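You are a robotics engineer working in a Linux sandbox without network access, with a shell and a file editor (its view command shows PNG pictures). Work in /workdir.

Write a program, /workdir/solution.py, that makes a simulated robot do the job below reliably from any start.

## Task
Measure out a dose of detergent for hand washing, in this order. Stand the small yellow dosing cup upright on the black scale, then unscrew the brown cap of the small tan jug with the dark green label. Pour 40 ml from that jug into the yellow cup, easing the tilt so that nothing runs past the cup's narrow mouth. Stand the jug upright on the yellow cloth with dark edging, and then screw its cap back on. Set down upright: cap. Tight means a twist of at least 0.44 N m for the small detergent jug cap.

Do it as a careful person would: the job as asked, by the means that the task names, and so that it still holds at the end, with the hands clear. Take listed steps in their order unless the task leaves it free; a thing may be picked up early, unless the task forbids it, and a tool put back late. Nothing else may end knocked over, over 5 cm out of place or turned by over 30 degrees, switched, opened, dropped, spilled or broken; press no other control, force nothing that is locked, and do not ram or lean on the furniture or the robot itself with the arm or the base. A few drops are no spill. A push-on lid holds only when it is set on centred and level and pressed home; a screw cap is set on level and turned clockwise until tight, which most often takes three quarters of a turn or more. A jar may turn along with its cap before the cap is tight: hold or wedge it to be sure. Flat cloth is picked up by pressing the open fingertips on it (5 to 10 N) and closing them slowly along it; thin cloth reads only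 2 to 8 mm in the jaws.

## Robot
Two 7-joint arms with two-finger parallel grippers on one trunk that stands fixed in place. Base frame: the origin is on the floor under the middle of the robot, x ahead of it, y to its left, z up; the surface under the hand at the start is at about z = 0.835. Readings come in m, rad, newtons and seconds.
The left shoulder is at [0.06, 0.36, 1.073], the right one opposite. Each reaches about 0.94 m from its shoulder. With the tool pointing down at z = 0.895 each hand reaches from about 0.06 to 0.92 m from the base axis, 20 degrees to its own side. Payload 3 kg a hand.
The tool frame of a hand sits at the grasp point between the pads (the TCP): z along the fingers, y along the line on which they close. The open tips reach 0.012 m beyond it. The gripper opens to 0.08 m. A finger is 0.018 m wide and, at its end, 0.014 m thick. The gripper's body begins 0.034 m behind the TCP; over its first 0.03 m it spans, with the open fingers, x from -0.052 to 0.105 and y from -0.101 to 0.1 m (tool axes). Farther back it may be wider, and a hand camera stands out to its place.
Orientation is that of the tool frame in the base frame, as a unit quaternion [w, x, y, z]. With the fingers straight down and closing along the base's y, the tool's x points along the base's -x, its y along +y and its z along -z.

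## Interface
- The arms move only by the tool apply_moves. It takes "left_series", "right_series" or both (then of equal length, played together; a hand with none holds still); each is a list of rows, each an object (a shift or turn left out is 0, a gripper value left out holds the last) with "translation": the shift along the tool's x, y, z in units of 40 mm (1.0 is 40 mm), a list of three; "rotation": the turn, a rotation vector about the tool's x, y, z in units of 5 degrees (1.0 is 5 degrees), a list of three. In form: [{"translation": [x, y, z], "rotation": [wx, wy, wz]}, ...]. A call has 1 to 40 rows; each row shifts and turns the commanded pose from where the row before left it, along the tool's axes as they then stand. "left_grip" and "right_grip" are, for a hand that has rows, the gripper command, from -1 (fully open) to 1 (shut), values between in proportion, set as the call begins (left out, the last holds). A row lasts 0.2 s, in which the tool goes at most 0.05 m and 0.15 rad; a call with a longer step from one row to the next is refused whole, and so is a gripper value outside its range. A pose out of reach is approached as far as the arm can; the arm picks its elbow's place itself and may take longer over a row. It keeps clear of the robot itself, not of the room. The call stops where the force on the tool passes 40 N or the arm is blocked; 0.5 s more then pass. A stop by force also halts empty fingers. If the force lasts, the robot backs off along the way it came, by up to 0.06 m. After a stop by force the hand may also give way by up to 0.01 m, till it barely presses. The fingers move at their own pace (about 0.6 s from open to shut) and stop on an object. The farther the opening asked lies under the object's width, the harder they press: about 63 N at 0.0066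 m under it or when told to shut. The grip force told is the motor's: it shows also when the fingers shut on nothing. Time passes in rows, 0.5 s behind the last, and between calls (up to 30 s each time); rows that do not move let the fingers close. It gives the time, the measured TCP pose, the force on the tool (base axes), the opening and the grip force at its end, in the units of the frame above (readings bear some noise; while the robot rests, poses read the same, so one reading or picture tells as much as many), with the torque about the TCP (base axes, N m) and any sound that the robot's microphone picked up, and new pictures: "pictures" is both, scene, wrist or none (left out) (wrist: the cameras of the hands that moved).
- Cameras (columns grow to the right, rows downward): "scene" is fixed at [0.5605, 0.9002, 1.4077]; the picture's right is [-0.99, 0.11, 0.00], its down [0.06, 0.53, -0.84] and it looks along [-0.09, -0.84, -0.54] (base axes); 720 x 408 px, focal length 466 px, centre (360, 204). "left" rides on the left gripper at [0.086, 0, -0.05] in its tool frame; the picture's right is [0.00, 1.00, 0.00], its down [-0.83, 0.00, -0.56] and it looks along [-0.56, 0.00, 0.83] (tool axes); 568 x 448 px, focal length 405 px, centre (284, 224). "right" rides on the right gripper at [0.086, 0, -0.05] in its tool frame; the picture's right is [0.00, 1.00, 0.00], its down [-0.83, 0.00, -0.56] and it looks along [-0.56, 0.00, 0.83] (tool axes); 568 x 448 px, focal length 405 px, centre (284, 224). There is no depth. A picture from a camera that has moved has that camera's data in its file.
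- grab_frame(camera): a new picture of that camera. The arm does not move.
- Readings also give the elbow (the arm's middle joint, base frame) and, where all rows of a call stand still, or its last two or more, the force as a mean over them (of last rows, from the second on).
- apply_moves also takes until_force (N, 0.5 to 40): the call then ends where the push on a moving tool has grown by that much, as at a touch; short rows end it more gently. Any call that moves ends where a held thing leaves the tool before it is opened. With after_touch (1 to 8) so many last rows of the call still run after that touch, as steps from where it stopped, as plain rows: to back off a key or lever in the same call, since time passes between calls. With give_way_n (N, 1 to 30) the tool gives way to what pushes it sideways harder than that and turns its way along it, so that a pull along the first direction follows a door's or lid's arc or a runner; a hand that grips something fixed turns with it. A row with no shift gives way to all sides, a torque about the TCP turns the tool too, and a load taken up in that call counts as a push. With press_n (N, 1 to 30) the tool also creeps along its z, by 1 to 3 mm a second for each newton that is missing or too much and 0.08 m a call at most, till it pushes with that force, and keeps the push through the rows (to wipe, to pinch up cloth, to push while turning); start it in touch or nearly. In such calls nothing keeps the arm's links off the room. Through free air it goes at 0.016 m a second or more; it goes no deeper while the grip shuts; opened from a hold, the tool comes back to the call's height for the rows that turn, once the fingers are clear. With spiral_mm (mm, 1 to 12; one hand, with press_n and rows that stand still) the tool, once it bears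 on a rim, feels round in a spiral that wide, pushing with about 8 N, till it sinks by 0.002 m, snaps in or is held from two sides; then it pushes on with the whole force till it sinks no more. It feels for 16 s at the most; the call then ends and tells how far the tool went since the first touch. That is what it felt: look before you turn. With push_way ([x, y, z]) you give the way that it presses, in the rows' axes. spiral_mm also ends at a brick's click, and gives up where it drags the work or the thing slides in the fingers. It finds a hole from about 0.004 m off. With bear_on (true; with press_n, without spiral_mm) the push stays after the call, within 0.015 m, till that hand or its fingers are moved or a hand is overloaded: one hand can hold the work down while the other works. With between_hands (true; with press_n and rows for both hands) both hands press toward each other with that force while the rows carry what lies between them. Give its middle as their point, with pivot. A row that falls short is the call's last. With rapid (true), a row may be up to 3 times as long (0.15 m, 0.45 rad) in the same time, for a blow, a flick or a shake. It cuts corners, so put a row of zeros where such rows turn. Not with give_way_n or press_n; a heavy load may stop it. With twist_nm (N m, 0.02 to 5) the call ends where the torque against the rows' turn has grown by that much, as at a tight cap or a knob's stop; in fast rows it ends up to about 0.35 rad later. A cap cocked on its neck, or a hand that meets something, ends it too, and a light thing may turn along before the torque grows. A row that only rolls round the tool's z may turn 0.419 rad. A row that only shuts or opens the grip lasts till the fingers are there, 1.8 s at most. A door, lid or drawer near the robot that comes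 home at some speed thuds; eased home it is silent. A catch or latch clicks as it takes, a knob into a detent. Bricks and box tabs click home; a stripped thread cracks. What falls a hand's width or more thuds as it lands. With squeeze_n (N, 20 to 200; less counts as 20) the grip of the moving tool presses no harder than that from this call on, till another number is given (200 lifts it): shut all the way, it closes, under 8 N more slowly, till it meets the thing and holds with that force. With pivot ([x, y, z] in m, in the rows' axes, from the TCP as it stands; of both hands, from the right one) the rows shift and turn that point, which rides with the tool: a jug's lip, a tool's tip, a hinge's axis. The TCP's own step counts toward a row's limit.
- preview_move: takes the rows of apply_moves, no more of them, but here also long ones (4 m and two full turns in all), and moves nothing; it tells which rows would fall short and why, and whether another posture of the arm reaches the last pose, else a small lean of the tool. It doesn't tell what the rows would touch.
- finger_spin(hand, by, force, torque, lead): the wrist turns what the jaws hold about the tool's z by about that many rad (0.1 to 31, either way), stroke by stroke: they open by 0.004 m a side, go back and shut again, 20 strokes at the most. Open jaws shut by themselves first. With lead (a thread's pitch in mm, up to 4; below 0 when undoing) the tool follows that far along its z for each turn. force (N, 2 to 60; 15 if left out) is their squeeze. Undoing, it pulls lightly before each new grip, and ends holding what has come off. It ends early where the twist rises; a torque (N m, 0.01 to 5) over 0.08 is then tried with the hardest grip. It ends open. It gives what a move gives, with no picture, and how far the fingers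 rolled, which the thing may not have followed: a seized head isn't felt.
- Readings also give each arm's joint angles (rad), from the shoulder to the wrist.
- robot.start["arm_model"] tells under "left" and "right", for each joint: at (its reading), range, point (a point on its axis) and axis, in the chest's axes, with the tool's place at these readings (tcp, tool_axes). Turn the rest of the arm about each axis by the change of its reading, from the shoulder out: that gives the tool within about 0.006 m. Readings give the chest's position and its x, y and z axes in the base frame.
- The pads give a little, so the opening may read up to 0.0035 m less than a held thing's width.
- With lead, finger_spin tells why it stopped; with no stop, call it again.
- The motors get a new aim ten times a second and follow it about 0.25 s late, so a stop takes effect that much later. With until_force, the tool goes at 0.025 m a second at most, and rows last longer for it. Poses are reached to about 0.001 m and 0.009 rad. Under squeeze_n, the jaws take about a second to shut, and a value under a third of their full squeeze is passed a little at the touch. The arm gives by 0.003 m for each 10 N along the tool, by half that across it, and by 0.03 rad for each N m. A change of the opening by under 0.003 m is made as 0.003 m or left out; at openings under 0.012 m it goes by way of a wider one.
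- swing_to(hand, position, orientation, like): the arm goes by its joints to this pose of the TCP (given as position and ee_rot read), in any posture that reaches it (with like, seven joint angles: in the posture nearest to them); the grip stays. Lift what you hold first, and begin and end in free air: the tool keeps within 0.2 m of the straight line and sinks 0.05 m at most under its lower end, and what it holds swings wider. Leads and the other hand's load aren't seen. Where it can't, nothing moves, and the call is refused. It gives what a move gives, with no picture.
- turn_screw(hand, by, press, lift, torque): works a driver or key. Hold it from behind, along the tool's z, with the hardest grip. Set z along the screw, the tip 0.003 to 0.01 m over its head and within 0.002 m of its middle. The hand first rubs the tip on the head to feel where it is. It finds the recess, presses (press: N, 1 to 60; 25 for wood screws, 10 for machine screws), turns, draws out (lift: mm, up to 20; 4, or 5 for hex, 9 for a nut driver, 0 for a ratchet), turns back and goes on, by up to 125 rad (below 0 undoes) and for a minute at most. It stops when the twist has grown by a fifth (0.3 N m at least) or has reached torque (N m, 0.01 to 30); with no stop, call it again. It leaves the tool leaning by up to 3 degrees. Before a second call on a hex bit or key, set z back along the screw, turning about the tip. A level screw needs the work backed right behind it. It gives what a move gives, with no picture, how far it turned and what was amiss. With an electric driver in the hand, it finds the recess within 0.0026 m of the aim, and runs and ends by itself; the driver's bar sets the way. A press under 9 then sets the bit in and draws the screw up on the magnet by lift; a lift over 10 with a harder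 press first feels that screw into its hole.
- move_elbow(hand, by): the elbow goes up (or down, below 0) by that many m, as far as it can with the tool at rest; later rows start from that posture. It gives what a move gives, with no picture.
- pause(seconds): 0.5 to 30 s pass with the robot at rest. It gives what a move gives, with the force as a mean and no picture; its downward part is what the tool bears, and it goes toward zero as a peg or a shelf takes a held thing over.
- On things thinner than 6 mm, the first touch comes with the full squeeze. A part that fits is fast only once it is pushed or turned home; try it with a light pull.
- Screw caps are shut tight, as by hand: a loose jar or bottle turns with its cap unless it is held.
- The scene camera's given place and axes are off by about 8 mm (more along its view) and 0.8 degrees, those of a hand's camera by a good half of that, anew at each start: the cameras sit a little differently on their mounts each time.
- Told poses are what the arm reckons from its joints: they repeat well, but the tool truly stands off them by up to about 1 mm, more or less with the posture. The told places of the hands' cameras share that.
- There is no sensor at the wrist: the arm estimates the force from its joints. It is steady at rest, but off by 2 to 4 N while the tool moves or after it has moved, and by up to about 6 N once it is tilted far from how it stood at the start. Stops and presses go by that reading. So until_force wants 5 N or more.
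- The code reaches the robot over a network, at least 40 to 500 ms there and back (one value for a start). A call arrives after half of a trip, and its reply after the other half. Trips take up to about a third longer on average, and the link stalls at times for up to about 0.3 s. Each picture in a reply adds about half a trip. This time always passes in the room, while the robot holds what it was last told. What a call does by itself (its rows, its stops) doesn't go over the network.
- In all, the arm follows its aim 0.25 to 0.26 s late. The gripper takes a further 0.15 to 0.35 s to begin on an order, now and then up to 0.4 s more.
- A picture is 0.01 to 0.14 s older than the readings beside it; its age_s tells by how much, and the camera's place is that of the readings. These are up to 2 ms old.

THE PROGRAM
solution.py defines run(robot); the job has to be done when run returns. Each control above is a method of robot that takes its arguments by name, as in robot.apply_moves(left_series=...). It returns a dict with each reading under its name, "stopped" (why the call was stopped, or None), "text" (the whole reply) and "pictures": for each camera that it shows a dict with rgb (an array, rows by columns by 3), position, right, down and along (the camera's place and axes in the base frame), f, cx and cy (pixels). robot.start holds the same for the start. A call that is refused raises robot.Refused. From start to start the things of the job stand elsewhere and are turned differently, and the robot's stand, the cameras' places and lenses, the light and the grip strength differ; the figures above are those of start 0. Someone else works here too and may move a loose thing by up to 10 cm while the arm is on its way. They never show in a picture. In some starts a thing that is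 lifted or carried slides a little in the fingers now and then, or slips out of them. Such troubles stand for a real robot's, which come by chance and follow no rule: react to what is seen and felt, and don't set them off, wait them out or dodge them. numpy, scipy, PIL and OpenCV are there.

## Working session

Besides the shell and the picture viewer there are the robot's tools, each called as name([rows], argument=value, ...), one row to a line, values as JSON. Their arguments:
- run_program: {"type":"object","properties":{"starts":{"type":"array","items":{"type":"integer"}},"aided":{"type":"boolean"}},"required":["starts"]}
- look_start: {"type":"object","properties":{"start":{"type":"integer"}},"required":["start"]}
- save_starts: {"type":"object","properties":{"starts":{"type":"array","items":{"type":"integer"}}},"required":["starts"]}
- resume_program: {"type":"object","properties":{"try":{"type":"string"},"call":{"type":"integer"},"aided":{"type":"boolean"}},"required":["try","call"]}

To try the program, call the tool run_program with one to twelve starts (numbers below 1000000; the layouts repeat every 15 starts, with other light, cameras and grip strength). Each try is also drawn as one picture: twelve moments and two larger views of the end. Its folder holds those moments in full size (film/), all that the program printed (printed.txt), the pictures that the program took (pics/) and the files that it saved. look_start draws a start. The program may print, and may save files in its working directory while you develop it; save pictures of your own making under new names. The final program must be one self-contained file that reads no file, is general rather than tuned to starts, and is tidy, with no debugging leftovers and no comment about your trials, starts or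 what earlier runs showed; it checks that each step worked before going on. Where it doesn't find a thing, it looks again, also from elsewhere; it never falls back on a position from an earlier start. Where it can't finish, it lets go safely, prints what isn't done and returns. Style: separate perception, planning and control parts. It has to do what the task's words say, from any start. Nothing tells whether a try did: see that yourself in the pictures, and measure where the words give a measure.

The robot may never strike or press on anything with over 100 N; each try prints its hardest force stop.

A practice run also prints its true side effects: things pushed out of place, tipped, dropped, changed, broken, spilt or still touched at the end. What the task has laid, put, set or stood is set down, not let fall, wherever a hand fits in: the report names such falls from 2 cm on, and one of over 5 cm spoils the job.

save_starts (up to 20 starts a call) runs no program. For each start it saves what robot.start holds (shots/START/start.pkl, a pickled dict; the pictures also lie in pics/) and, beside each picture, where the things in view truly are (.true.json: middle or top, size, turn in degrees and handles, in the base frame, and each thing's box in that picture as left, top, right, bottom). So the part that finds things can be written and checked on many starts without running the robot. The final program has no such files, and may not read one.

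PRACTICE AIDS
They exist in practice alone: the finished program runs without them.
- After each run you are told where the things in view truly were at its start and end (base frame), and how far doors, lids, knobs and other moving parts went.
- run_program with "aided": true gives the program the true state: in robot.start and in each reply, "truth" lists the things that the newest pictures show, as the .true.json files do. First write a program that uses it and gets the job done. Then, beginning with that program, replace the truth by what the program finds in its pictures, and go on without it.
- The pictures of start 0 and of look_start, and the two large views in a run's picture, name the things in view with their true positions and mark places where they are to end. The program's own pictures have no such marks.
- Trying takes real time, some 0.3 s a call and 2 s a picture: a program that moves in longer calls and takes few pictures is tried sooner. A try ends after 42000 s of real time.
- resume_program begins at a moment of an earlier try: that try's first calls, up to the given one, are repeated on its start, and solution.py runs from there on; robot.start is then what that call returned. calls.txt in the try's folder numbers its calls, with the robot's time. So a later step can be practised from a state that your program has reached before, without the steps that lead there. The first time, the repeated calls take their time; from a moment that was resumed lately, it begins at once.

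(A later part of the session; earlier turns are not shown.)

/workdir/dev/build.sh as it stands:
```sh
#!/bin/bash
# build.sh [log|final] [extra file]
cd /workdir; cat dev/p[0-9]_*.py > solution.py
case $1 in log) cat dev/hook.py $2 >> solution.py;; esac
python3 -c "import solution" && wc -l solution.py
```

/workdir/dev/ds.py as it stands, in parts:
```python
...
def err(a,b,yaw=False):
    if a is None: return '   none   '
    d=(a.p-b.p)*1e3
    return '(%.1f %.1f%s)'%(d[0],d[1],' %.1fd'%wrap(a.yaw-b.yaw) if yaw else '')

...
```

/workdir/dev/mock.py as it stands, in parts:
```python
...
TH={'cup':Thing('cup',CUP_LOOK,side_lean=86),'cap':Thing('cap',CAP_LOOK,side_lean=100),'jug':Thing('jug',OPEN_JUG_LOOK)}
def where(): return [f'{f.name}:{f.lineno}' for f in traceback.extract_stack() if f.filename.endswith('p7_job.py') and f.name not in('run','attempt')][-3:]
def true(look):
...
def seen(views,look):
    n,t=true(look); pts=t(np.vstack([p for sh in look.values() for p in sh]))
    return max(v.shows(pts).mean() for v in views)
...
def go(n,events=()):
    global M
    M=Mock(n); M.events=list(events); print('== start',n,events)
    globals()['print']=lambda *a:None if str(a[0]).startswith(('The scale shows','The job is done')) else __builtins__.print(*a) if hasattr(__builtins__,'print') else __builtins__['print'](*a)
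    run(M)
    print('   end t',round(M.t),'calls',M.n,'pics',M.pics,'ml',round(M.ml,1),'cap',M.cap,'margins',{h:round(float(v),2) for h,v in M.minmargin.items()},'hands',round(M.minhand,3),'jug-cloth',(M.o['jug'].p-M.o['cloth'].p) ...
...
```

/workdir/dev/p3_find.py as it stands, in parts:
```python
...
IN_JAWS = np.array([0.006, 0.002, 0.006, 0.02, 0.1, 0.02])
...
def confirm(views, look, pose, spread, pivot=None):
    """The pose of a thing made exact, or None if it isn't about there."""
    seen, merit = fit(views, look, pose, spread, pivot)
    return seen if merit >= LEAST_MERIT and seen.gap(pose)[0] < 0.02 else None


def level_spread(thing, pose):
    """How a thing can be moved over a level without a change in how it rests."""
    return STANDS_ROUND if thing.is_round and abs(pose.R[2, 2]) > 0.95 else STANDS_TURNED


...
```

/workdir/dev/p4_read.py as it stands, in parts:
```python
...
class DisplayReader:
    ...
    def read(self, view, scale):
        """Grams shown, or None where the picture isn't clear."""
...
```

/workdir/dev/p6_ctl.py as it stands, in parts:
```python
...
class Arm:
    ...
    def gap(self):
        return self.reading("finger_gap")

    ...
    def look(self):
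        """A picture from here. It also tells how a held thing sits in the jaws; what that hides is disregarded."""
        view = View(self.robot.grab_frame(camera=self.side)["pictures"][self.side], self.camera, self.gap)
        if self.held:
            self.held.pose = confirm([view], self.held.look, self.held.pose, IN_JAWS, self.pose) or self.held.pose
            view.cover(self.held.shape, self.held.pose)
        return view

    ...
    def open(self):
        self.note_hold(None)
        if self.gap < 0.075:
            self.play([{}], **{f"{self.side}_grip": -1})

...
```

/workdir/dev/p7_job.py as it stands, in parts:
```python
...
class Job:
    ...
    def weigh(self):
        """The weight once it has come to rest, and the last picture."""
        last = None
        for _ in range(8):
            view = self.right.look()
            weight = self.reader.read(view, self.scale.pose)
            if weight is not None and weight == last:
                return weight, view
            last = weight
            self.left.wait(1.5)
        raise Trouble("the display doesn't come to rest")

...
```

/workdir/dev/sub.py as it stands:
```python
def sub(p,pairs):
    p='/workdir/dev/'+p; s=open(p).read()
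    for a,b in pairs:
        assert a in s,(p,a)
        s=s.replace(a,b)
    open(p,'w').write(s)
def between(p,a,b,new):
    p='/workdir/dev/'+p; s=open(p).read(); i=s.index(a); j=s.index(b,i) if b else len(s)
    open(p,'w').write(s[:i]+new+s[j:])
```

View /workdir/view/a.png

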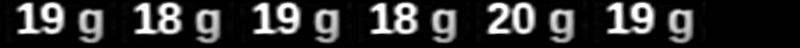

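```bash
cd /workdir/dev; python3 - <<'E'
from sub import *
sub('p7_job.py',[("if weight is not None and weight == last:","if None not in (weight, last) and last - weight in (0, 1):"),
 ('"""The weight once it has come to rest, and the last picture."""','"""The weight once it has stopped rising, and the last picture."""')])
sub('p6_ctl.py',[("""            self.held.pose = confirm([view], self.held.look, self.held.pose, IN_JAWS, self.pose) or self.held.pose
""","""            seen = confirm([view], self.held.look, self.held.pose, IN_JAWS, self.pose)
            if seen and has_slid(seen, self.held.pose):
                self.held.pose = seen
"""),("It also tells how a held thing sits in the jaws; what that hides is disregarded.","It also tells if a held thing has slid in the jaws; what that hides is disregarded.")])
sub('p3_find.py',[('''def level_spread(''','''def has_slid(seen, expected):
    """Whether a thing in the jaws is farther off than the hand's own camera may err."""
    distance, angle = seen.gap(expected)
    return distance > 0.006 or angle > 5


def level_spread(''')])
E
cat mock.py
```

```text
# offline logic/reach check with a kinematic stand-in for the robot.  mock.py [-f seed_count] N...
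import sys
import kin as K
exec(open('/workdir/dev/ds.py').read())
class Refused(Exception): pass
SH={'cup':CUP,'cap':CAP,'jug':JUG}; SOL={n:solid(s,0.006) for n,s in SH.items()}
HSUB=HAND[::3]
class Mock:
    Refused=Refused
    def __init__(s,n,seed=None):
        s.o=start_poses(n); s.o['cap']=s.o['jug'].raised(CAP_SEAT); s.cap='tight'
        st=pickle.load(open(f'/workdir/shots/{n%15}/start.pkl','rb'))
        s.k={h:K.Arm(h) for h in('left','right')}; s.q={h:np.array(st[h+'_joint angles']) for h in s.k}
        s.P={h:Pose(st[h+'_position'],Rotation.from_quat(np.roll(st[h+'_ee_rot'],-1)).as_matrix()) for h in s.k}
        for h in s.k: s.q[h],_=s.k[h].ik(s.P[h].p,s.P[h].R,s.q[h])
        s.gap={h:0.08 for h in s.k}; s.held={h:None for h in s.k}; s.t=0; s.n=0; s.ml=0; s.onset=74; s.minmargin={h:9 for h in s.k}; s.minhand=9; s.said=set()
        s.rng=np.random.default_rng(seed); s.events=[]; s.heldrows={}
        s.start=s.reply(None)
    def say(s,*a):
        key=(a[0],tuple(where()))
        if key not in s.said: s.said.add(key); print('   MOCK',*a,where())
    def reply(s,stopped,**k):
        r={'t':round(s.t,1),'stopped':stopped,'text':'',**k}
        for h in s.k:
            r[h+'_position']=s.P[h].p.copy(); r[h+'_ee_rot']=np.roll(Rotation.from_matrix(s.P[h].R).as_quat(),1); r[h+'_finger_gap']=s.gap[h]; r[h+'_joint angles']=s.q[h].copy()
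            r[h+'_contact_force']=r[h+'_mean force']=r[h+'_torque']=np.zeros(3)
        return r
    def support(s,p):
        if np.all(np.abs(s.o['scale'].inv()(p)[:2]-[SCALE_MIDDLE,0])<SCALE_HALF): return COUNTER_Z+SCALE_HEIGHT
        return COUNTER_Z+0.009*(np.linalg.norm((p-s.o['cloth'].p)[:2])<0.07)
    def over_neck(s): return s.cap=='off' and np.linalg.norm(s.o['jug'].inv()(s.o['cap'].p)[:2])<0.006 and s.o['cap'].p[2]>0.95 and s.o['cap'].lean<15
    def tick(s,dt):
        s.t+=dt
        if s.cap=='off' and s.o['jug'].lean>30:
            ex=s.o['jug'].lean-s.onset-s.ml/14
            if ex>0:
                if np.linalg.norm((s.o['jug'](POUR_POINT)-s.o['cup'].p)[:2])>0.02: s.say('SPILL')
                s.ml+=dt*ex*7
    def carry(s,h):
        if s.held[h]:
            n,rel=s.held[h]; s.o[n]=s.P[h]@rel
            if s.cap!='off' and n=='jug': s.o['cap']=s.o['jug']@Pose((CAP_SEAT+0.003*(s.cap=='loose'))*UP)
    def step(s,h,P,q):
        pref=np.array([q[0],0.2,0,1.6,0,1.4,-0.785])
        return s.k[h].ik(P.p,P.R,q,it=25,pref=pref,k=0.04)
    def rest(s,n,lean=None,shift=(0,0),yaw=None):
        p=s.o[n]; mid=p(np.vstack(SH[n]).mean(0)) if n!='jug' else p.p; mid=mid+[*shift,0]
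        if lean is None: lean=0 if p.lean<(35 if n!='cup' else 25) else 180 if p.lean>150 else {'cup':86,'cap':100,'jug':90}[n]
        if yaw is None: yaw=p.yaw if lean in(0,180) else bearing(p.R[:,2])
        s.o[n]=standing(mid,s.support(mid),yaw)@TH[n].resting_at(lean)
        if n=='jug' and s.cap!='off': s.o['cap']=s.o['jug']@Pose((CAP_SEAT+0.003*(s.cap=='loose'))*UP)
    def setgrip(s,h,g):
        if g>0.9 and not s.held[h]:
            P=s.P[h]; s.gap[h]=0.0
            for n,pt,w,tol in(('cup',.035*UP,.0543,.03),('cap',.03*UP,.0296,.022),('jug',SIDE_GRIP.p,.0608,.025),('jug',.172*UP,.029,.01)):
                if np.linalg.norm(s.o[n](pt)-P.p)<tol:
                    if n=='cap' and s.cap=='tight' and not s.held['left' if h=='right' else 'right']: n='jug'
                    s.gap[h]=w; s.held[h]=(n,P.inv()@s.o[n]); break
        elif g<0.9:
            s.gap[h]=0.04*(1-g)
            if s.held[h]:
                n=s.held[h][0]; s.held[h]=None
                if n=='cap' and s.over_neck(): s.cap='loose'; s.o['cap']=s.o['jug']@Pose((CAP_SEAT+.003)*UP)
                elif not(n=='cap' and s.cap!='off'):
                    pts=s.o[n](np.vstack(SH[n])); fall=pts[:,2].min()-s.support(s.o[n].p)
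                    if fall>0.006 or s.o[n].lean>6: s.say('dropped',n,round(fall,3),'lean',round(s.o[n].lean))
                    s.rest(n)
    def collide(s,h):
        H=s.P[h](HSUB)
        a,b=(s.P[x](HAND[::7]) for x in s.k); d=cKDTree(a).query(b)[0].min(); s.minhand=min(s.minhand,d)
        if d<0.02: s.say('hands near',round(d,3))
        if H[:,2].min()>1.12: return
        if s.P[h](HAND)[:,2].min()<COUNTER_Z: s.say('hand in counter')
        loc=s.o['scale'].inv()(H)
        if np.any(np.all(np.abs(loc[:,:2]-[SCALE_MIDDLE,0])<SCALE_HALF,1)&(loc[:,2]<SCALE_HEIGHT)): s.say('hand in scale')
        mine=s.held[h] and s.held[h][0]
        for n in SH:
            if n==mine or (s.cap!='off' and {n,mine}=={'jug','cap'}): continue
            T=cKDTree(s.o[n](SOL[n])); d=T.query(H,distance_upper_bound=0.02)[0].min()
            if d<0.005: s.say('hand hits '+n,round(d,3))
            if mine and {n,mine}!={'jug','cap'} or mine=='jug' and s.cap=='off' and not s.held['right']:
                d=T.query(s.o[mine](SOL[mine]),distance_upper_bound=0.02)[0].min()
                if d<0.008: s.say(mine+' hits '+n,round(d,3))
        if mine=='jug':
            loc=s.o['scale'].inv()(s.o['jug'](SOL['jug']))
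            if np.any(np.all(np.abs(loc[:,:2]-[SCALE_MIDDLE,0])<SCALE_HALF+.003,1)&(loc[:,2]<SCALE_HEIGHT+0.008)): s.say('jug hits scale')
    def trouble(s,h):
        for ev in list(s.events):
            if ev[0]=='slip' and s.held[h] and s.held[h][0]==ev[1] and not(ev[1]=='cap' and s.cap!='off'):
                n=ev[1]; s.heldrows[n]=s.heldrows.get(n,0)+1
                if s.heldrows[n]>=ev[2] and s.o[n].lean<20:
                    s.events.remove(ev); s.held[h]=None; s.gap[h]=0.0
                    if n=='cap' and s.over_neck(): s.cap='loose'; s.o['cap']=s.o['jug']@Pose((CAP_SEAT+.003)*UP)
                    else: s.rest(n,*ev[3:])
                    print('   EVENT slip',n,s.o[n].p.round(2),round(s.o[n].lean),where()); return True
            if ev[0]=='move' and s.n>=ev[2] and not any(x and x[0]==ev[1] for x in s.held.values()):
                s.events.remove(ev); n=ev[1]; s.o[n]=s.o[n].shifted([*ev[3],0])
                if n in SH: s.rest(n)
                print('   EVENT move',n,s.o[n].p.round(2),where())
    def apply_moves(s,**k):
        s.n+=1; stopped=None
        for h in s.k:
            rows=k.get(h+'_series')
            if not rows: continue
            if len(rows)>40: raise Refused('rows')
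            if h+'_grip' in k: s.setgrip(h,k[h+'_grip'])
            P=s.P[h]
            for r in rows:
                tr,ro=np.array(r.get('translation',[0,0,0]))*0.04,np.radians(r.get('rotation',[0,0,0]))*5
                if np.linalg.norm(tr)>0.0501 or np.linalg.norm(ro)>0.1501: s.say('long row'); raise Refused('long row')
                P=P@Pose(tr,exp_rot(ro)); s.q[h],e=s.step(h,P,s.q[h]); s.minmargin[h]=min(s.minmargin[h],s.k[h].margin(s.q[h]))
                s.P[h]=P if e<2e-3 else Pose(*s.k[h].fk(s.q[h])[:2]); s.carry(h); s.tick(0.2); s.collide(h)
                if s.trouble(h): stopped=f'({h} hand): the held thing left the tool'; break
                if s.held[h] and not(s.held[h][0]=='cap' and s.cap!='off'):
                    n=s.held[h][0]; p=s.o[n]; z=s.support(p.p); low=p(np.vstack(SH[n]))[:,2].min()
                    if n=='cap' and s.over_neck(): z=s.o['jug'].p[2]+CAP_SEAT+0.0034
                    if low<z-0.0005 and (P.R@tr)[2]<0:
                        if 'until_force' not in k: s.say('rammed',n)
                        s.P[h]=s.P[h].raised(z-low); s.carry(h); stopped='force'; break
            if e>2e-3: s.say('short',h,round(e,3),P.p.round(2),np.round(tool_angles(P)),s.q[h].round(1))
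        s.tick(0.7)
        return s.reply(stopped)
    def move_elbow(s,**k): return s.reply(None)
    def pause(s,seconds): s.tick(seconds); return s.reply(None)
    def finger_spin(s,hand,by,**k):
        s.tick(15)
        if by<0:
            s.cap='off'; s.P[hand]=s.P[hand].raised(0.0034)@Pose(R=exp_rot((-3.3-s.q[hand][6])*UP)); s.q[hand][6]=-3.3; s.o['cap']=s.o['jug']@Pose((CAP_SEAT+0.0034)*UP); s.held[hand]=('cap',s.P[hand].inv()@s.o['cap'])
            return s.reply('it has come off its thread and is still held',**{'fingers rolled':-7.2})
        s.cap='tight'; s.held[hand]=None; s.gap[hand]=0.045; s.o['cap']=s.o['jug']@Pose(CAP_SEAT*UP); s.P[hand]=s.P[hand].raised(-0.003)
        return s.reply('the twist at the wrist rose to the torque asked for',**{'fingers rolled':5.4})
    def grab_frame(s,camera):
        s.tick(0.5); C=s.P[camera]@CAMERA_ON_TOOL; s.pics=getattr(s,'pics',0)+1
        return {'pictures':{camera:dict(rgb=np.zeros((448,568,3),np.uint8),f=405,cx=284,cy=224,position=C.p,right=C.R[:,0],down=C.R[:,1],along=C.R[:,2])}}
import traceback
TH={'cup':Thing('cup',CUP_LOOK,side_lean=86),'cap':Thing('cap',CAP_LOOK,side_lean=100),'jug':Thing('jug',OPEN_JUG_LOOK)}
def where(): return [f'{f.name}:{f.lineno}' for f in traceback.extract_stack() if f.filename.endswith('p7_job.py') and f.name not in('run','attempt')][-3:]
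def true(look):
    n={id(CUP_LOOK):'cup',id(CAP_LOOK):'cap',id(OPEN_JUG_LOOK):'jug',id(SHUT_JUG_LOOK):'jug',id(SCALE_LOOK):'scale'}[id(look)]
    return n,M.o[n]
def seen(views,look):
    n,t=true(look); pts=t(np.vstack([p for sh in look.values() for p in sh]))
    return max(v.shows(pts).mean() for v in views)
def find(views,thing,around,radius):
    n,t=true(thing.look)
    if thing.look is SHUT_JUG_LOOK and M.cap=='off' or n=='cap' and M.cap!='off': return None
    return t if seen(views,thing.look)>0.3 and np.abs(t.p[:2]-np.array(around)[:2]).max()<radius else None
def confirm(views,look,pose,spread,*a,**k):
    n,t=true(look); sh=seen(views,look)
    if sh<0.45 and t.gap(pose)[0]<0.015: M.say('little seen',n,round(sh,2))
    if TH.get(n) and TH[n].is_round: t=Pose(t.p,exp_rot(swing_between(pose.R[:,2],t.R[:,2]))@pose.R)
    return t if t.gap(pose)[0]<0.018 and t.gap(pose)[1]<20 else None
def find_cloth(views,around,radius):
    c=M.o['cloth']; return Cloth(c(block([-.09,-.022,.009],[.05,.05,.009])))
def cloth_lies_there(views,cloth): return np.linalg.norm((find_cloth(0,0,0).p-cloth.p)[:2])<0.025
Camera.calibrate=lambda s,v:True
DisplayReader.__init__=lambda s:None
def _read(s,view,scale):
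    return int(round(16+M.ml*1.05)) if view.shows(scale(DISPLAY[0])).all() and scale.gap(M.o['scale'])[0]<0.01 else None
DisplayReader.read=_read
def go(n,events=()):
    global M
    M=Mock(n); M.events=list(events); print('== start',n,events)
    globals()['print']=lambda *a:None if str(a[0]).startswith(('The scale shows','The job is done')) else __builtins__.print(*a) if hasattr(__builtins__,'print') else __builtins__['print'](*a)
    run(M)
    print('   end t',round(M.t),'calls',M.n,'pics',M.pics,'ml',round(M.ml,1),'cap',M.cap,'margins',{h:round(float(v),2) for h,v in M.minmargin.items()},'hands',round(M.minhand,3),'jug-cloth',(M.o['jug'].p-M.o['cloth'].p).round(3),'cup',(M.o['cup'].p-M.o['scale'](PAN_AT)).round(3),round(M.o['cup'].lean))
if __name__=='__main__':
    for n in map(int,sys.argv[1:]): go(n)
```

```bash
cd /workdir/dev; cat > m2.py <<'E'
import sys
args=sys.argv[1:]; sys.argv=sys.argv[:1]
exec(open('/workdir/dev/mock.py').read().replace("if __name__=='__main__'","if 0"))
CASES=[
(0,[('slip','cup',6,86,(0,0.03),30)]),
(2,[('slip','cup',14,86,(0.0,0.0),200)]),
(4,[('slip','cup',6,180,(0,0.02),0)]),
(1,[('slip','cap',2,0)]),
(3,[('slip','cap',40,100,(-0.08,0.05),40)]),
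(5,[('slip','cap',40,100,(0.05,-0.05),170)]),
(6,[('slip','cap',75,100,(0.0,0.05),-90)]),
(7,[('slip','jug',8,0)]),
(8,[('slip','jug',60,0)]),
(9,[('move','cup',25,(0.0,-0.09))]),
(10,[('move','jug',40,(0.0,0.08))]),
(11,[('move','cloth',100,(0.02,0.08))]),
(12,[('move','cap',150,(0.05,0.05))]),
(13,[('move','cup',120,(0.0,-0.04))]),
]
for i in map(int,args): go(*CASES[i])
E
(python3 m2.py 0 1 2 3 4 5 6 > /tmp/m2a.txt 2>&1 &  python3 m2.py 7 8 9 10 11 12 13 > /tmp/m2b.txt 2>&1; wait); cat /tmp/m2a.txt /tmp/m2b.txt | cut -c1-210 | head -120
```

```text
== start 0 [('slip', 'cup', 6, 86, (0, 0.03), 30)]
   EVENT slip cup [0.54 0.34 0.88] 86 ['cup_onto_scale:330', 'stand:144', 'set_down:126']
Trouble: the cup slipped out of the left hand
   MOCK hand hits cup 0.001 ['recover:425']
   end t 432 calls 180 pics 122 ml 38.9 cap tight margins {'left': 0.39, 'right': 0.43} hands 0.024 jug-cloth [-0.015 -0.001  0.009] cup [0. 0. 0.] 0
== start 2 [('slip', 'cup', 14, 86, (0.0, 0.0), 200)]
   EVENT slip cup [0.52 0.51 0.88] 86 ['cup_onto_scale:330', 'stand:144', 'set_down:126']
Trouble: the cup slipped out of the left hand
   end t 433 calls 180 pics 122 ml 38.9 cap tight margins {'left': 0.16, 'right': 0.46} hands 0.024 jug-cloth [-0.015 -0.001  0.009] cup [0. 0. 0.] 0
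== start 4 [('slip', 'cup', 6, 180, (0, 0.02), 0)]
   EVENT slip cup [0.52 0.37 0.91] 180 ['cup_onto_scale:330', 'stand:144', 'set_down:126']
Trouble: the cup slipped out of the left hand
   MOCK hand hits cup 0.002 ['recover:425']
   MOCK dropped cup 0.001 lean 96 ['cup_onto_scale:330', 'stand:144', 'set_down:133']
   end t 463 calls 192 pics 127 ml 38.9 cap tight margins {'left': 0.16, 'right': 0.44} hands 0.024 jug-cloth [-0.015 -0.001  0.009] cup [0. 0. 0.] 0
== start 1 [('slip', 'cap', 2, 0)]
   EVENT slip cap [0.43 0.2  1.  ] 0 ['unscrew:338', 'take_cap_off:282']
Trouble: the cap slipped out of the right hand
   end t 431 calls 176 pics 119 ml 38.9 cap tight margins {'left': 0.21, 'right': 0.43} hands 0.024 jug-cloth [-0.015 -0.001  0.009] cup [0. 0. 0.] 0
== start 3 [('slip', 'cap', 40, 100, (-0.08, 0.05), 40)]
   EVENT slip cap [0.51 0.   0.86] 100 ['unscrew:338', 'take_cap_off:286']
Trouble: the cap slipped out of the right hand
   MOCK dropped cap 0.001 lean 12 ['set_cap_aside:345', 'stand:144', 'set_down:133']
   end t 424 calls 179 pics 124 ml 38.9 cap tight margins {'left': 0.54, 'right': 0.45} hands 0.024 jug-cloth [-0.015 -0.001  0.009] cup [-0.  0.  0.] 0
== start 5 [('slip', 'cap', 40, 100, (0.05, -0.05), 170)]
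   EVENT slip cap [ 0.63 -0.08  0.86] 100 ['unscrew:338', 'take_cap_off:286']
Trouble: the cap slipped out of the right hand
   MOCK dropped cap 0.001 lean 26 ['set_cap_aside:345', 'stand:144', 'set_down:133']
   end t 424 calls 179 pics 124 ml 38.9 cap tight margins {'left': 0.44, 'right': 0.45} hands 0.024 jug-cloth [-0.015 -0.001  0.009] cup [-0. -0.  0.] 0
== start 6 [('slip', 'cap', 75, 100, (0.0, 0.05), -90)]
   EVENT slip cap [0.55 0.19 0.86] 100 ['set_cap_aside:345', 'stand:144', 'set_down:126']
Trouble: the cap slipped out of the right hand
   MOCK dropped cap 0.001 lean 22 ['set_cap_aside:345', 'stand:144', 'set_down:133']
   end t 429 calls 180 pics 122 ml 38.9 cap tight margins {'left': 0.42, 'right': 0.43} hands 0.024 jug-cloth [-0.015 -0.001  0.009] cup [0. 0. 0.] 0
== start 7 [('slip', 'jug', 8, 0)]
   EVENT slip jug [0.48 0.2  0.84] 0 ['unscrew:335', 'hold_jug:183', 'bring_jug_to:164']
Trouble: the jug slipped out of the left hand
   end t 414 calls 179 pics 122 ml 38.9 cap tight margins {'left': 0.21, 'right': 0.45} hands 0.024 jug-cloth [-0.015 -0.001  0.009] cup [0. 0. 0.] 0
== start 8 [('slip', 'jug', 60, 0)]
   EVENT slip jug [0.51 0.55 0.84] 0 ['set_cap_aside:344', 'lift_jug_aside:205', 'carry_jug:199']
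Trouble: the jug slipped out of the left hand
   MOCK jug hits scale ['set_cap_aside:344', 'lift_jug_aside:202', 'hold_jug:186']
   MOCK jug hits scale ['set_cap_aside:344', 'lift_jug_aside:205', 'carry_jug:199']
   end t 430 calls 180 pics 121 ml 38.9 cap tight margins {'left': 0.35, 'right': 0.45} hands 0.024 jug-cloth [-0.015 -0.001  0.009] cup [-0.  0.  0.] 0
== start 9 [('move', 'cup', 25, (0.0, -0.09))]
   EVENT move cup [0.55 0.36 0.84] ['hold_jug:183', 'bring_jug_to:159', 'close_in:74']
Trouble: the cup isn't seen where it was put
   end t 466 calls 197 pics 129 ml 38.9 cap tight margins {'left': 0.2, 'right': 0.45} hands 0.024 jug-cloth [-0.015 -0.001  0.009] cup [0. 0. 0.] 0
== start 10 [('move', 'jug', 40, (0.0, 0.08))]
   EVENT move jug [0.54 0.16 0.84] ['jug_onto_cloth:383']
   MOCK hand hits jug 0.001 ['jug_onto_cloth:384', 'look_at_neck:94', 'release_jug:191']
Trouble: the jug isn't where the left hand should hold it
   end t 466 calls 190 pics 126 ml 38.9 cap tight margins {'left': 0.41, 'right': 0.39} hands 0.024 jug-cloth [-0.015 -0.001  0.009] cup [0. 0. 0.] 0
== start 11 [('move', 'cloth', 100, (0.02, 0.08))]
   EVENT move cloth [0.57 0.11 0.84] ['pour:364', 'pour_on:259', 'tilt_to:213']
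   end t 393 calls 168 pics 117 ml 38.9 cap tight margins {'left': 0.26, 'right': 0.45} hands 0.024 jug-cloth [-0.015 -0.001  0.009] cup [0. 0. 0.] 0
== start 12 [('move', 'cap', 150, (0.05, 0.05))]
   EVENT move cap [0.59 0.08 0.84] ['set_cap_on_neck:295', 'leave_cap_on_neck:306', 'look_at_neck:85']
Trouble: the cap isn't seen on the neck
Trouble: the cap wasn't found
Trouble: the cap wasn't found
Trouble: the cap wasn't found
Trouble: the cap wasn't found
Not done: screw the cap back on; check the result.
   end t 582 calls 231 pics 183 ml 38.9 cap loose margins {'left': 0.32, 'right': 0.45} hands 0.024 jug-cloth [-0.071  0.6    0.   ] cup [0. 0. 0.] 0
== start 13 [('move', 'cup', 120, (0.0, -0.04))]
   EVENT move cup [0.55 0.36 0.85] ['pour:364', 'pour_on:259', 'tilt_to:213']
Trouble: the cup isn't seen where it was put
   end t 484 calls 205 pics 137 ml 38.9 cap tight margins {'left': 0.23, 'right': 0.43} hands 0.024 jug-cloth [-0.015 -0.001  0.009] cup [ 0. -0.  0.] 0
```

```bash
cd /workdir/dev; ./build.sh log
```

```text
1702 solution.py
```

run_program(starts=[20,21,22,23,24,27])

```text
start 20: the program ran to its end; ended at 540 s after 346 calls; force stops 0; side effects: none; picture: runs/022_start20/film.png
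truly, at the start (base frame, m): dosing cap middle [0.595, 0.305, 0.864], turned 22.0 degrees; powder scale pan top [0.548, 0.45, 0.853], turned -90.0 degrees; small detergent jug middle [0.487, 0.184, 0.923], turned -172.0 degrees; microfibre cloth middle [0.551, 0.03, 0.844], its own corners [[0.499, -0.021, 0.838], [0.665, 0.006, 0.841], [0.605, 0.101, 0.839], [0.441, 0.08, 0.838]], 45% lying open; spray can cap middle [0.522, -0.142, 0.968], turned 70.0 degrees; face mist nozzle middle [0.522, -0.142, 0.964], slid to -0.0 (shut 0.0, open 0.004); small detergent jug cap middle [0.505, 0.186, 1.019], turned -172.0 degrees; spray can middle [0.522, -0.142, 0.895], turned 70.0 degrees; detergent jug cap middle [0.477, -0.312, 1.076], turned -97.0 degrees; powder scale tare button middle [0.444, 0.395, 0.854], slid to -0.0 (shut 0.0, open 0.002); powder scale middle [0.53, 0.45, 0.844], turned -90.0 degrees; big detergent jug middle [0.473, -0.341, 0.952], turned -97.0 degrees; spray bottle middle [0.82, 0.17, 0.97], turned 110.0 degrees; soap bar middle [0.8, 0.075, 0.848], turned -10.0 degrees
truly, at the end (base frame, m): dosing cap middle [0.549, 0.449, 0.882], turned 16.0 degrees; powder scale pan top [0.548, 0.45, 0.853], turned -90.0 degrees; small detergent jug middle [0.54, 0.014, 0.936], turned -70.0 degrees; microfibre cloth middle [0.551, 0.03, 0.843], its own corners [[0.501, -0.022, 0.838], [0.665, 0.007, 0.841], [0.606, 0.099, 0.839], [0.44, 0.077, 0.838]], 45% lying open; detergent jug cap middle [0.477, -0.312, 1.076], turned -97.0 degrees; big detergent jug middle [0.473, -0.341, 0.952], turned -97.0 degrees; spray can cap middle [0.522, -0.142, 0.968], turned 70.0 degrees; face mist nozzle middle [0.522, -0.142, 0.964], slid to -0.0 (shut 0.0,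 open 0.004); powder scale middle [0.53, 0.45, 0.844], turned -90.0 degrees; powder scale tare button middle [0.444, 0.395, 0.854], slid to -0.0 (shut 0.0, open 0.002); spray can middle [0.522, -0.142, 0.895], turned 70.0 degrees; hand wash bottle pump middle [0.79, 0.485, 0.996], slid to -0.0 (shut 0.0, open 0.013)
truly, parts that move: face mist nozzle slides from 0 (shut) to 4 (open) mm: -0 at the start, -0 to -0 on the way, -0 at the end; powder scale tare button slides from 0 (shut) to 2 (open) mm: -0 at the start, -0 to -0 on the way, -0 at the end; hand wash bottle pump slides from 0 (shut) to 13 (open) mm: -0 at the start, -0 to -0 on the way, -0 at the end; wax warmer dial turns from 0 (shut) to 120 (open) degrees: 0 at the start, 0 to 0 on the way, 0 at the end; electric toothbrush power button slides from 0 (shut) to 2 (open) mm: -0 at the start, -0 to -0 on the way, -0 at the end
  none: confirm CUP_LOOK v 10 ['close_in', 'recognise'] None
Trouble: the jug didn't stand upright on the cloth
Trouble: the jug didn't stand upright on the cloth
Trouble: the jug didn't stand upright on the cloth
Trouble: the jug didn't stand upright on the cloth
Trouble: the jug didn't stand upright on the cloth
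The scale shows 42 g more than with the empty cup: 40.0 ml.
Not done: stand the jug on the cloth; screw the cap back on; check the result.
steps [(20, 24), (48, 74), (75, 156), (86, 183), (226, 269), (336, 508)]

start 21: the program ran to its end; ended at 577 s after 331 calls; force stops 0; side effects: none; picture: runs/022_start21/film.png
truly, at the start (base frame, m): dosing cap middle [0.565, 0.238, 0.864], turned 83.0 degrees; powder scale pan top [0.548, 0.4, 0.853], turned -90.0 degrees; small detergent jug middle [0.504, 0.101, 0.923], turned -150.0 degrees; microfibre cloth middle [0.551, -0.02, 0.844], its own corners [[0.499, -0.071, 0.838], [0.665, -0.044, 0.841], [0.605, 0.051, 0.839], [0.441, 0.03, 0.838]], 45% lying open; spray can cap middle [0.522, -0.192, 0.968], turned 70.0 degrees; face mist nozzle middle [0.522, -0.192, 0.964], slid to -0.0 (shut 0.0, open 0.004); small detergent jug cap middle [0.52, 0.11, 1.019], turned -150.0 degrees; spray can middle [0.522, -0.192, 0.895], turned 70.0 degrees; spray bottle trigger middle [0.833, 0.085, 1.06], turned to -0.0 degrees (shut 0.0, open 20.0); powder scale tare button middle [0.444, 0.345, 0.854], slid to -0.0 (shut 0.0, open 0.002); powder scale middle [0.53, 0.4, 0.844], turned -90.0 degrees; spray bottle middle [0.82, 0.12, 0.97], turned 110.0 degrees; soap bar middle [0.8, 0.025, 0.848], turned -10.0 degrees; big detergent jug middle [0.473, -0.391, 0.952], turned -97.0 degrees; sponge middle [0.69, 0.2, 0.851]; hand wash bottle pump middle [0.79, 0.435, 0.996], slid to -0.0 (shut 0.0, open 0.013)
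truly, at the end (base frame, m): dosing cap middle [0.546, 0.403, 0.882], turned 82.0 degrees; powder scale pan top [0.548, 0.4, 0.853], turned -90.0 degrees; small detergent jug middle [0.514, -0.045, 0.935], turned -71.0 degrees; microfibre cloth middle [0.553, -0.02, 0.843], its own corners [[0.503, -0.072, 0.837], [0.667, -0.043, 0.841], [0.606, 0.05, 0.839], [0.44, 0.027, 0.838]], 46% lying open; detergent jug cap middle [0.477, -0.362, 1.076], turned -97.0 degrees; spray can cap middle [0.522, -0.192, 0.968], turned 70.0 degrees; face mist nozzle middle [0.522, -0.192, 0.964], slid to -0.0 (shut 0.0, open 0.004); big detergent jug middle [0.473, -0.391, 0.952], turned -97.0 degrees; small detergent jug cap middle [0.501, -0.03, 1.03], turned 164.0 degrees; spray can middle [0.522, -0.192, 0.895], turned 70.0 degrees; powder scale middle [0.53, 0.4, 0.844], turned -90.0 degrees; powder scale tare button middle [0.444, 0.345, 0.854], slid to -0.0 (shut 0.0, open 0.002); hand wash bottle pump middle [0.79, 0.435, 0.996], slid to -0.0 (shut 0.0, open 0.013)
truly, parts that move: face mist nozzle slides from 0 (shut) to 4 (open) mm: -0 at the start, -0 to -0 on the way, -0 at the end; spray bottle trigger turns from 0 (shut) to 20 (open) degrees: -0 at the start, -0 to -0 on the way, -0 at the end; powder scale tare button slides from 0 (shut) to 2 (open) mm: -0 at the start, -0 to -0 on the way, -0 at the end; hand wash bottle pump slides from 0 (shut) to 13 (open) mm: -0 at the start, -0 to -0 on the way, -0 at the end; electric toothbrush power button slides from 0 (shut) to 2 (open) mm: -0 at the start, -0 to -0 on the way, -0 at the end; wax warmer dial turns from 0 (shut) to 120 (open) degrees: 0 at the start, 0 to 0 on the way, 0 at the end
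Trouble: the jug didn't stand upright on the cloth
Trouble: the jug didn't stand upright on the cloth
  call 298 apply_moves 484.9 stopped in row 3 (right hand): it sank and bears again, or is held from two sides; the commanded pose is now the measured one {} ['_atth', 'screw_cap_on', 'set_cap_on_neck']
The scale shows 42 g more than with the empty cup: 40.0 ml.
The job is done.
steps [(20, 26), (37, 66), (65, 150), (76, 180), (224, 304), (290, 461), (315, 548), (330, 573)]

start 22: the program ran to its end; ended at 434 s after 270 calls; force stops 0; side effects: none; picture: runs/022_start22/film.png
truly, at the start (base frame, m): dosing cap middle [0.467, 0.3, 0.864], turned -63.0 degrees; powder scale pan top [0.548, 0.45, 0.853], turned -90.0 degrees; small detergent jug middle [0.494, 0.182, 0.923], turned -141.0 degrees; microfibre cloth middle [0.551, 0.03, 0.844], its own corners [[0.499, -0.021, 0.838], [0.665, 0.006, 0.841], [0.605, 0.101, 0.839], [0.441, 0.08, 0.838]], 45% lying open; small detergent jug cap middle [0.508, 0.193, 1.019], turned -141.0 degrees; spray can cap middle [0.522, -0.142, 0.968], turned 70.0 degrees; face mist nozzle middle [0.522, -0.142, 0.964], slid to -0.0 (shut 0.0, open 0.004); powder scale middle [0.53, 0.45, 0.844], turned -90.0 degrees; powder scale tare button middle [0.444, 0.395, 0.854], slid to -0.0 (shut 0.0, open 0.002); hand wash bottle pump middle [0.79, 0.485, 0.996], slid to -0.0 (shut 0.0, open 0.013); spray bottle trigger middle [0.833, 0.136, 1.06], turned to -0.0 degrees (shut 0.0, open 20.0); spray can middle [0.522, -0.142, 0.895], turned 70.0 degrees; wax tin middle [0.72, 0.41, 0.848], turned -90.0 degrees; penlight battery middle [0.718, 0.587, 0.842], turned 9.0 degrees; penlight battery middle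 [0.71, 0.62, 0.842], turned 4.0 degrees; hand wash bottle middle [0.8, 0.485, 0.902], turned -90.0 degrees
truly, at the end (base frame, m): dosing cap middle [0.549, 0.453, 0.882], turned -65.0 degrees; powder scale pan top [0.548, 0.45, 0.853], turned -90.0 degrees; small detergent jug middle [0.541, 0.012, 0.935], turned -70.0 degrees; microfibre cloth middle [0.551, 0.03, 0.843], its own corners [[0.499, -0.021, 0.838], [0.665, 0.007, 0.841], [0.605, 0.099, 0.839], [0.441, 0.079, 0.838]], 45% lying open; detergent jug cap middle [0.477, -0.312, 1.076], turned -97.0 degrees; big detergent jug middle [0.473, -0.341, 0.952], turned -97.0 degrees; spray can cap middle [0.522, -0.142, 0.968], turned 70.0 degrees; face mist nozzle middle [0.522, -0.142, 0.964], slid to -0.0 (shut 0.0, open 0.004); powder scale middle [0.53, 0.45, 0.844], turned -90.0 degrees; powder scale tare button middle [0.444, 0.395, 0.854], slid to -0.0 (shut 0.0, open 0.002); spray can middle [0.522, -0.142, 0.895], turned 70.0 degrees; hand wash bottle pump middle [0.79, 0.485, 0.996], slid to -0.0 (shut 0.0, open 0.013); small detergent jug cap middle [0.534, 0.03, 1.031], turned 165.0 degrees
truly, parts that move: face mist nozzle slides from 0 (shut) to 4 (open) mm: -0 at the start, -0 to -0 on the way, -0 at the end; powder scale tare button slides from 0 (shut) to 2 (open) mm: -0 at the start, -0 to -0 on the way, -0 at the end; hand wash bottle pump slides from 0 (shut) to 13 (open) mm: -0 at the start, -0 to -0 on the way, -0 at the end; spray bottle trigger turns from 0 (shut) to 20 (open) degrees: -0 at the start, -0 to -0 on the way, -0 at the end; wax warmer dial turns from 0 (shut) to 120 (open) degrees: 0 at the start, 0 to 0 on the way, 0 at the end; make-up drawer slides from 0 (shut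) to 608 (open) mm: 0 at the start, 0 to 0 on the way, 0 at the end
The scale shows 42 g more than with the empty cup: 40.0 ml.
The job is done.
steps [(20, 28), (37, 64), (64, 147), (75, 176), (207, 283), (231, 332), (254, 404), (269, 430)]

start 23: the program ran to its end; ended at 382 s after 268 calls; force stops 0; side effects: none; picture: runs/022_start23/film.png
truly, at the start (base frame, m): dosing cap middle [0.49, 0.255, 0.864], turned -149.0 degrees; powder scale pan top [0.598, 0.45, 0.853], turned -90.0 degrees; small detergent jug middle [0.492, 0.144, 0.923], turned 175.0 degrees; microfibre cloth middle [0.601, 0.03, 0.844], its own corners [[0.549, -0.021, 0.838], [0.715, 0.006, 0.841], [0.655, 0.101, 0.839], [0.491, 0.08, 0.838]], 45% lying open; small detergent jug cap middle [0.51, 0.142, 1.019], turned 175.0 degrees; spray can cap middle [0.572, -0.142, 0.968], turned 70.0 degrees; face mist nozzle middle [0.572, -0.142, 0.964], slid to -0.0 (shut 0.0, open 0.004); hair oil bottle middle [0.864, -0.035, 1.251], turned -93.0 degrees; spray can middle [0.572, -0.142, 0.895], turned 70.0 degrees; powder scale tare button middle [0.494, 0.395, 0.854], slid to -0.0 (shut 0.0, open 0.002); spray bottle trigger middle [0.883, 0.135, 1.06], turned to -0.0 degrees (shut 0.0, open 20.0); powder scale middle [0.58, 0.45, 0.844], turned -90.0 degrees; spray bottle middle [0.87, 0.17, 0.97], turned 110.0 degrees
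truly, at the end (base frame, m): dosing cap middle [0.597, 0.452, 0.882], turned -149.0 degrees; powder scale pan top [0.598, 0.45, 0.853], turned -90.0 degrees; small detergent jug middle [0.592, 0.013, 0.935], turned -70.0 degrees; microfibre cloth middle [0.602, 0.03, 0.843], its own corners [[0.552, -0.021, 0.838], [0.716, 0.01, 0.841], [0.655, 0.101, 0.839], [0.491, 0.077, 0.838]], 45% lying open; detergent jug cap middle [0.527, -0.312, 1.076], turned -97.0 degrees; big detergent jug middle [0.523, -0.341, 0.952], turned -97.0 degrees; spray can cap middle [0.572, -0.142, 0.968], turned 70.0 degrees; face mist nozzle middle [0.572, -0.142, 0.964], slid to -0.0 (shut 0.0, open 0.004); powder scale tare button middle [0.494, 0.395, 0.854], slid to -0.0 (shut 0.0, open 0.002); powder scale middle [0.58, 0.45, 0.844], turned -90.0 degrees; spray can middle [0.572, -0.142, 0.895], turned 70.0 degrees
truly, parts that move: face mist nozzle slides from 0 (shut) to 4 (open) mm: -0 at the start, -0 to -0 on the way, -0 at the end; powder scale tare button slides from 0 (shut) to 2 (open) mm: -0 at the start, -0 to -0 on the way, -0 at the end; spray bottle trigger turns from 0 (shut) to 20 (open) degrees: -0 at the start, -0 to -0 on the way, -0 at the end; hand wash bottle pump slides from 0 (shut) to 13 (open) mm: -0 at the start, -0 to -0 on the way, -0 at the end; wax warmer dial turns from 0 (shut) to 120 (open) degrees: 0 at the start, 0 to 0 on the way, 0 at the end; make-up drawer slides from 0 (shut) to 608 (open) mm: 0 at the start, 0 to 0 on the way, 0 at the end; electric toothbrush power button slides from 0 (shut) to 2 (open) mm: -0 at the start, -0 to -0 on the way, -0 at the end
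The scale shows 43 g more than with the empty cup: 41.0 ml.
The job is done.
steps [(20, 22), (37, 56), (65, 137), (76, 165), (204, 243), (229, 288), (252, 355), (267, 379)]

start 24: the program ran to its end; ended at 349 s after 193 calls; force stops 0; side effects: small detergent/cap tipped; picture: runs/022_start24/film.png
truly, at the start (base frame, m): dosing cap middle [0.421, 0.31, 0.864], turned -49.0 degrees; powder scale pan top [0.548, 0.45, 0.853], turned -90.0 degrees; small detergent jug middle [0.471, 0.158, 0.923], turned -78.0 degrees; microfibre cloth middle [0.551, 0.03, 0.844], its own corners [[0.499, -0.021, 0.838], [0.665, 0.006, 0.841], [0.605, 0.101, 0.839], [0.441, 0.08, 0.838]], 45% lying open; small detergent jug cap middle [0.467, 0.176, 1.019], turned -78.0 degrees; spray can cap middle [0.522, -0.142, 0.968], turned 70.0 degrees; face mist nozzle middle [0.522, -0.142, 0.964], slid to -0.0 (shut 0.0, open 0.004); spray can middle [0.522, -0.142, 0.895], turned 70.0 degrees; powder scale tare button middle [0.444, 0.395, 0.854], slid to -0.0 (shut 0.0, open 0.002); powder scale middle [0.53, 0.45, 0.844], turned -90.0 degrees; cleansing oil bottle middle [0.815, 0.038, 1.261], turned -95.0 degrees; hand wash bottle pump middle [0.79, 0.485, 0.996], slid to -0.0 (shut 0.0, open 0.013); mirror cabinet cleansing oil bottle lid middle [0.814, 0.038, 1.331], turned to -0.0 degrees (shut 0.0, open 150.0); wax tin middle [0.72, 0.41, 0.848], turned -90.0 degrees; penlight battery middle [0.718, 0.587, 0.842], turned 9.0 degrees; penlight battery middle [0.71, 0.62, 0.842], turned 4.0 degrees
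truly, at the end (base frame, m): dosing cap middle [0.548, 0.451, 0.882], turned -49.0 degrees; powder scale pan top [0.548, 0.45, 0.853], turned -90.0 degrees; small detergent jug middle [0.484, 0.611, 0.923], turned -74.0 degrees; microfibre cloth middle [0.551, 0.03, 0.844], its own corners [[0.499, -0.021, 0.838], [0.665, 0.006, 0.841], [0.605, 0.101, 0.839], [0.441, 0.08, 0.838]], 45% lying open; detergent jug cap middle [0.477, -0.312, 1.076], turned -97.0 degrees; big detergent jug middle [0.473, -0.341, 0.952], turned -97.0 degrees; spray can cap middle [0.522, -0.142, 0.968], turned 70.0 degrees; face mist nozzle middle [0.522, -0.142, 0.964], slid to -0.0 (shut 0.0, open 0.004); powder scale middle [0.53, 0.45, 0.844], turned -90.0 degrees; powder scale tare button middle [0.444, 0.395, 0.854], slid to -0.0 (shut 0.0, open 0.002); spray can middle [0.522, -0.142, 0.895], turned 70.0 degrees; hand wash bottle pump middle [0.79, 0.485, 0.996], slid to -0.0 (shut 0.0, open 0.013)
truly, parts that move: face mist nozzle slides from 0 (shut) to 4 (open) mm: -0 at the start, -0 to -0 on the way, -0 at the end; powder scale tare button slides from 0 (shut) to 2 (open) mm: -0 at the start, -0 to -0 on the way, -0 at the end; hand wash bottle pump slides from 0 (shut) to 13 (open) mm: -0 at the start, -0 to -0 on the way, -0 at the end; mirror cabinet cleansing oil bottle lid turns from 0 (shut) to 150 (open) degrees: -0 at the start, -0 to -0 on the way, -0 at the end; wax warmer dial turns from 0 (shut) to 120 (open) degrees: 0 at the start, 0 to 0 on the way, 0 at the end; make-up drawer slides from 0 (shut) to 608 (open) mm: 0 at the start, 0 to 0 on the way, 0 at the end; lotion bottle pump slides from 0 (shut) to 13 (open) mm: -0 at the start, -0 to -0 on the way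, -0 at the end
  call 66 apply_moves 159.6 stopped in row 24 (right hand): the held thing left the tool; the commanded pose is now the measured one {'heard': 'thud, thud'} ['stand', 'set_down', 'move']
Trouble: the cap slipped out of the right hand
  call 67 apply_moves 161.2 None {'heard': 'thud'} ['recover', 'withdraw', 'open']
  none: find CAP_LOOK v 21 ['seek', 'search'] None
  none: find CAP_LOOK v 24 ['seek', 'search'] None
  none: find CAP_LOOK v 27 ['seek', 'search'] None
  none: find CAP_LOOK v 30 ['seek', 'search'] None
  none: find CAP_LOOK v 33 ['seek', 'search'] None
Trouble: the cap wasn't found
  none: find CAP_LOOK v 36 ['seek', 'search'] None
  none: find CAP_LOOK v 39 ['seek', 'search'] None
  none: find CAP_LOOK v 42 ['seek', 'search'] None
  none: find CAP_LOOK v 45 ['seek', 'search'] None
  none: find CAP_LOOK v 48 ['seek', 'search'] None
Trouble: the cap wasn't found
  none: find CAP_LOOK v 51 ['seek', 'search'] None
  none: find CAP_LOOK v 54 ['seek', 'search'] None
  none: find CAP_LOOK v 57 ['seek', 'search'] None
  none: find CAP_LOOK v 60 ['seek', 'search'] None
  none: find CAP_LOOK v 63 ['seek', 'search'] None
Trouble: the cap wasn't found
  none: find CAP_LOOK v 66 ['seek', 'search'] None
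  none: find CAP_LOOK v 69 ['seek', 'search'] None
  none: find CAP_LOOK v 72 ['seek', 'search'] None
  none: find CAP_LOOK v 75 ['seek', 'search'] None
  none: find CAP_LOOK v 78 ['seek', 'search'] None
Trouble: the cap wasn't found
Not done: set the cap down upright; pour 40 ml; stand the jug on the cloth; screw the cap back on; check the result.
steps [(20, 28), (37, 64), (64, 146), (188, 336)]

start 27: the program ran to its end; ended at 358 s after 274 calls; force stops 0; side effects: small detergent/cap tipped; picture: runs/022_start27/film.png
truly, at the start (base frame, m): dosing cap middle [0.458, 0.284, 0.864], turned -159.0 degrees; powder scale pan top [0.548, 0.45, 0.853], turned -90.0 degrees; small detergent jug middle [0.486, 0.161, 0.923], turned 3.0 degrees; microfibre cloth middle [0.551, 0.03, 0.844], its own corners [[0.499, -0.021, 0.838], [0.665, 0.006, 0.841], [0.605, 0.101, 0.839], [0.441, 0.08, 0.838]], 45% lying open; small detergent jug cap middle [0.468, 0.16, 1.019], turned 3.0 degrees; spray can cap middle [0.522, -0.142, 0.968], turned 70.0 degrees; face mist nozzle middle [0.522, -0.142, 0.964], slid to -0.0 (shut 0.0, open 0.004); spray can middle [0.522, -0.142, 0.895], turned 70.0 degrees; powder scale tare button middle [0.444, 0.395, 0.854], slid to -0.0 (shut 0.0, open 0.002); detergent jug cap middle [0.477, -0.312, 1.076], turned -97.0 degrees; powder scale middle [0.53, 0.45, 0.844], turned -90.0 degrees; hand wash bottle pump middle [0.79, 0.485, 0.996], slid to -0.0 (shut 0.0, open 0.013); spray bottle middle [0.82, 0.17, 0.97], turned 110.0 degrees
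truly, at the end (base frame, m): dosing cap middle [0.549, 0.451, 0.882], turned -160.0 degrees; powder scale pan top [0.548, 0.45, 0.853], turned -90.0 degrees; small detergent jug middle [0.489, 0.61, 0.923], turned -75.0 degrees; microfibre cloth middle [0.551, 0.03, 0.844], its own corners [[0.499, -0.021, 0.838], [0.665, 0.006, 0.841], [0.605, 0.101, 0.839], [0.441, 0.08, 0.838]], 45% lying open; detergent jug cap middle [0.477, -0.312, 1.076], turned -97.0 degrees; big detergent jug middle [0.473, -0.341, 0.952], turned -97.0 degrees; spray can cap middle [0.522, -0.142, 0.968], turned 70.0 degrees; face mist nozzle middle [0.522, -0.142, 0.964], slid to -0.0 (shut 0.0, open 0.004); powder scale middle [0.53, 0.45, 0.844], turned -90.0 degrees; powder scale tare button middle [0.444, 0.395, 0.854], slid to -0.0 (shut 0.0, open 0.002); spray can middle [0.522, -0.142, 0.895], turned 70.0 degrees; small detergent jug cap middle [0.408, 0.317, 0.852], turned 52.0 degrees
truly, parts that move: face mist nozzle slides from 0 (shut) to 4 (open) mm: -0 at the start, -0 to -0 on the way, -0 at the end; powder scale tare button slides from 0 (shut) to 2 (open) mm: -0 at the start, -0 to -0 on the way, -0 at the end; hand wash bottle pump slides from 0 (shut) to 13 (open) mm: -0 at the start, -0 to -0 on the way, -0 at the end; wax warmer dial turns from 0 (shut) to 120 (open) degrees: 0 at the start, 0 to 0 on the way, 0 at the end; electric toothbrush power button slides from 0 (shut) to 2 (open) mm: -0 at the start, -0 to -0 on the way, -0 at the end
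  call 229 apply_moves 281.1 stopped in row 10 (right hand): the held thing left the tool; the commanded pose is now the measured one {'heard': 'thud'} ['carry_jug', 'travel', 'move']
Trouble: the cap slipped out of the right hand
Trouble: the right hand stopped 40 mm and 0 degrees short. 
Trouble: the right hand stopped 40 mm and 0 degrees short. 
Trouble: the right hand stopped 40 mm and 0 degrees short. 
Trouble: the right hand stopped 38 mm and 0 degrees short. 
The scale shows 45 g more than with the empty cup: 42.9 ml.
Not done: stand the jug on the cloth; screw the cap back on; check the result.
steps [(20, 23), (37, 58), (64, 137), (75, 166), (215, 261), (268, 342)]
```

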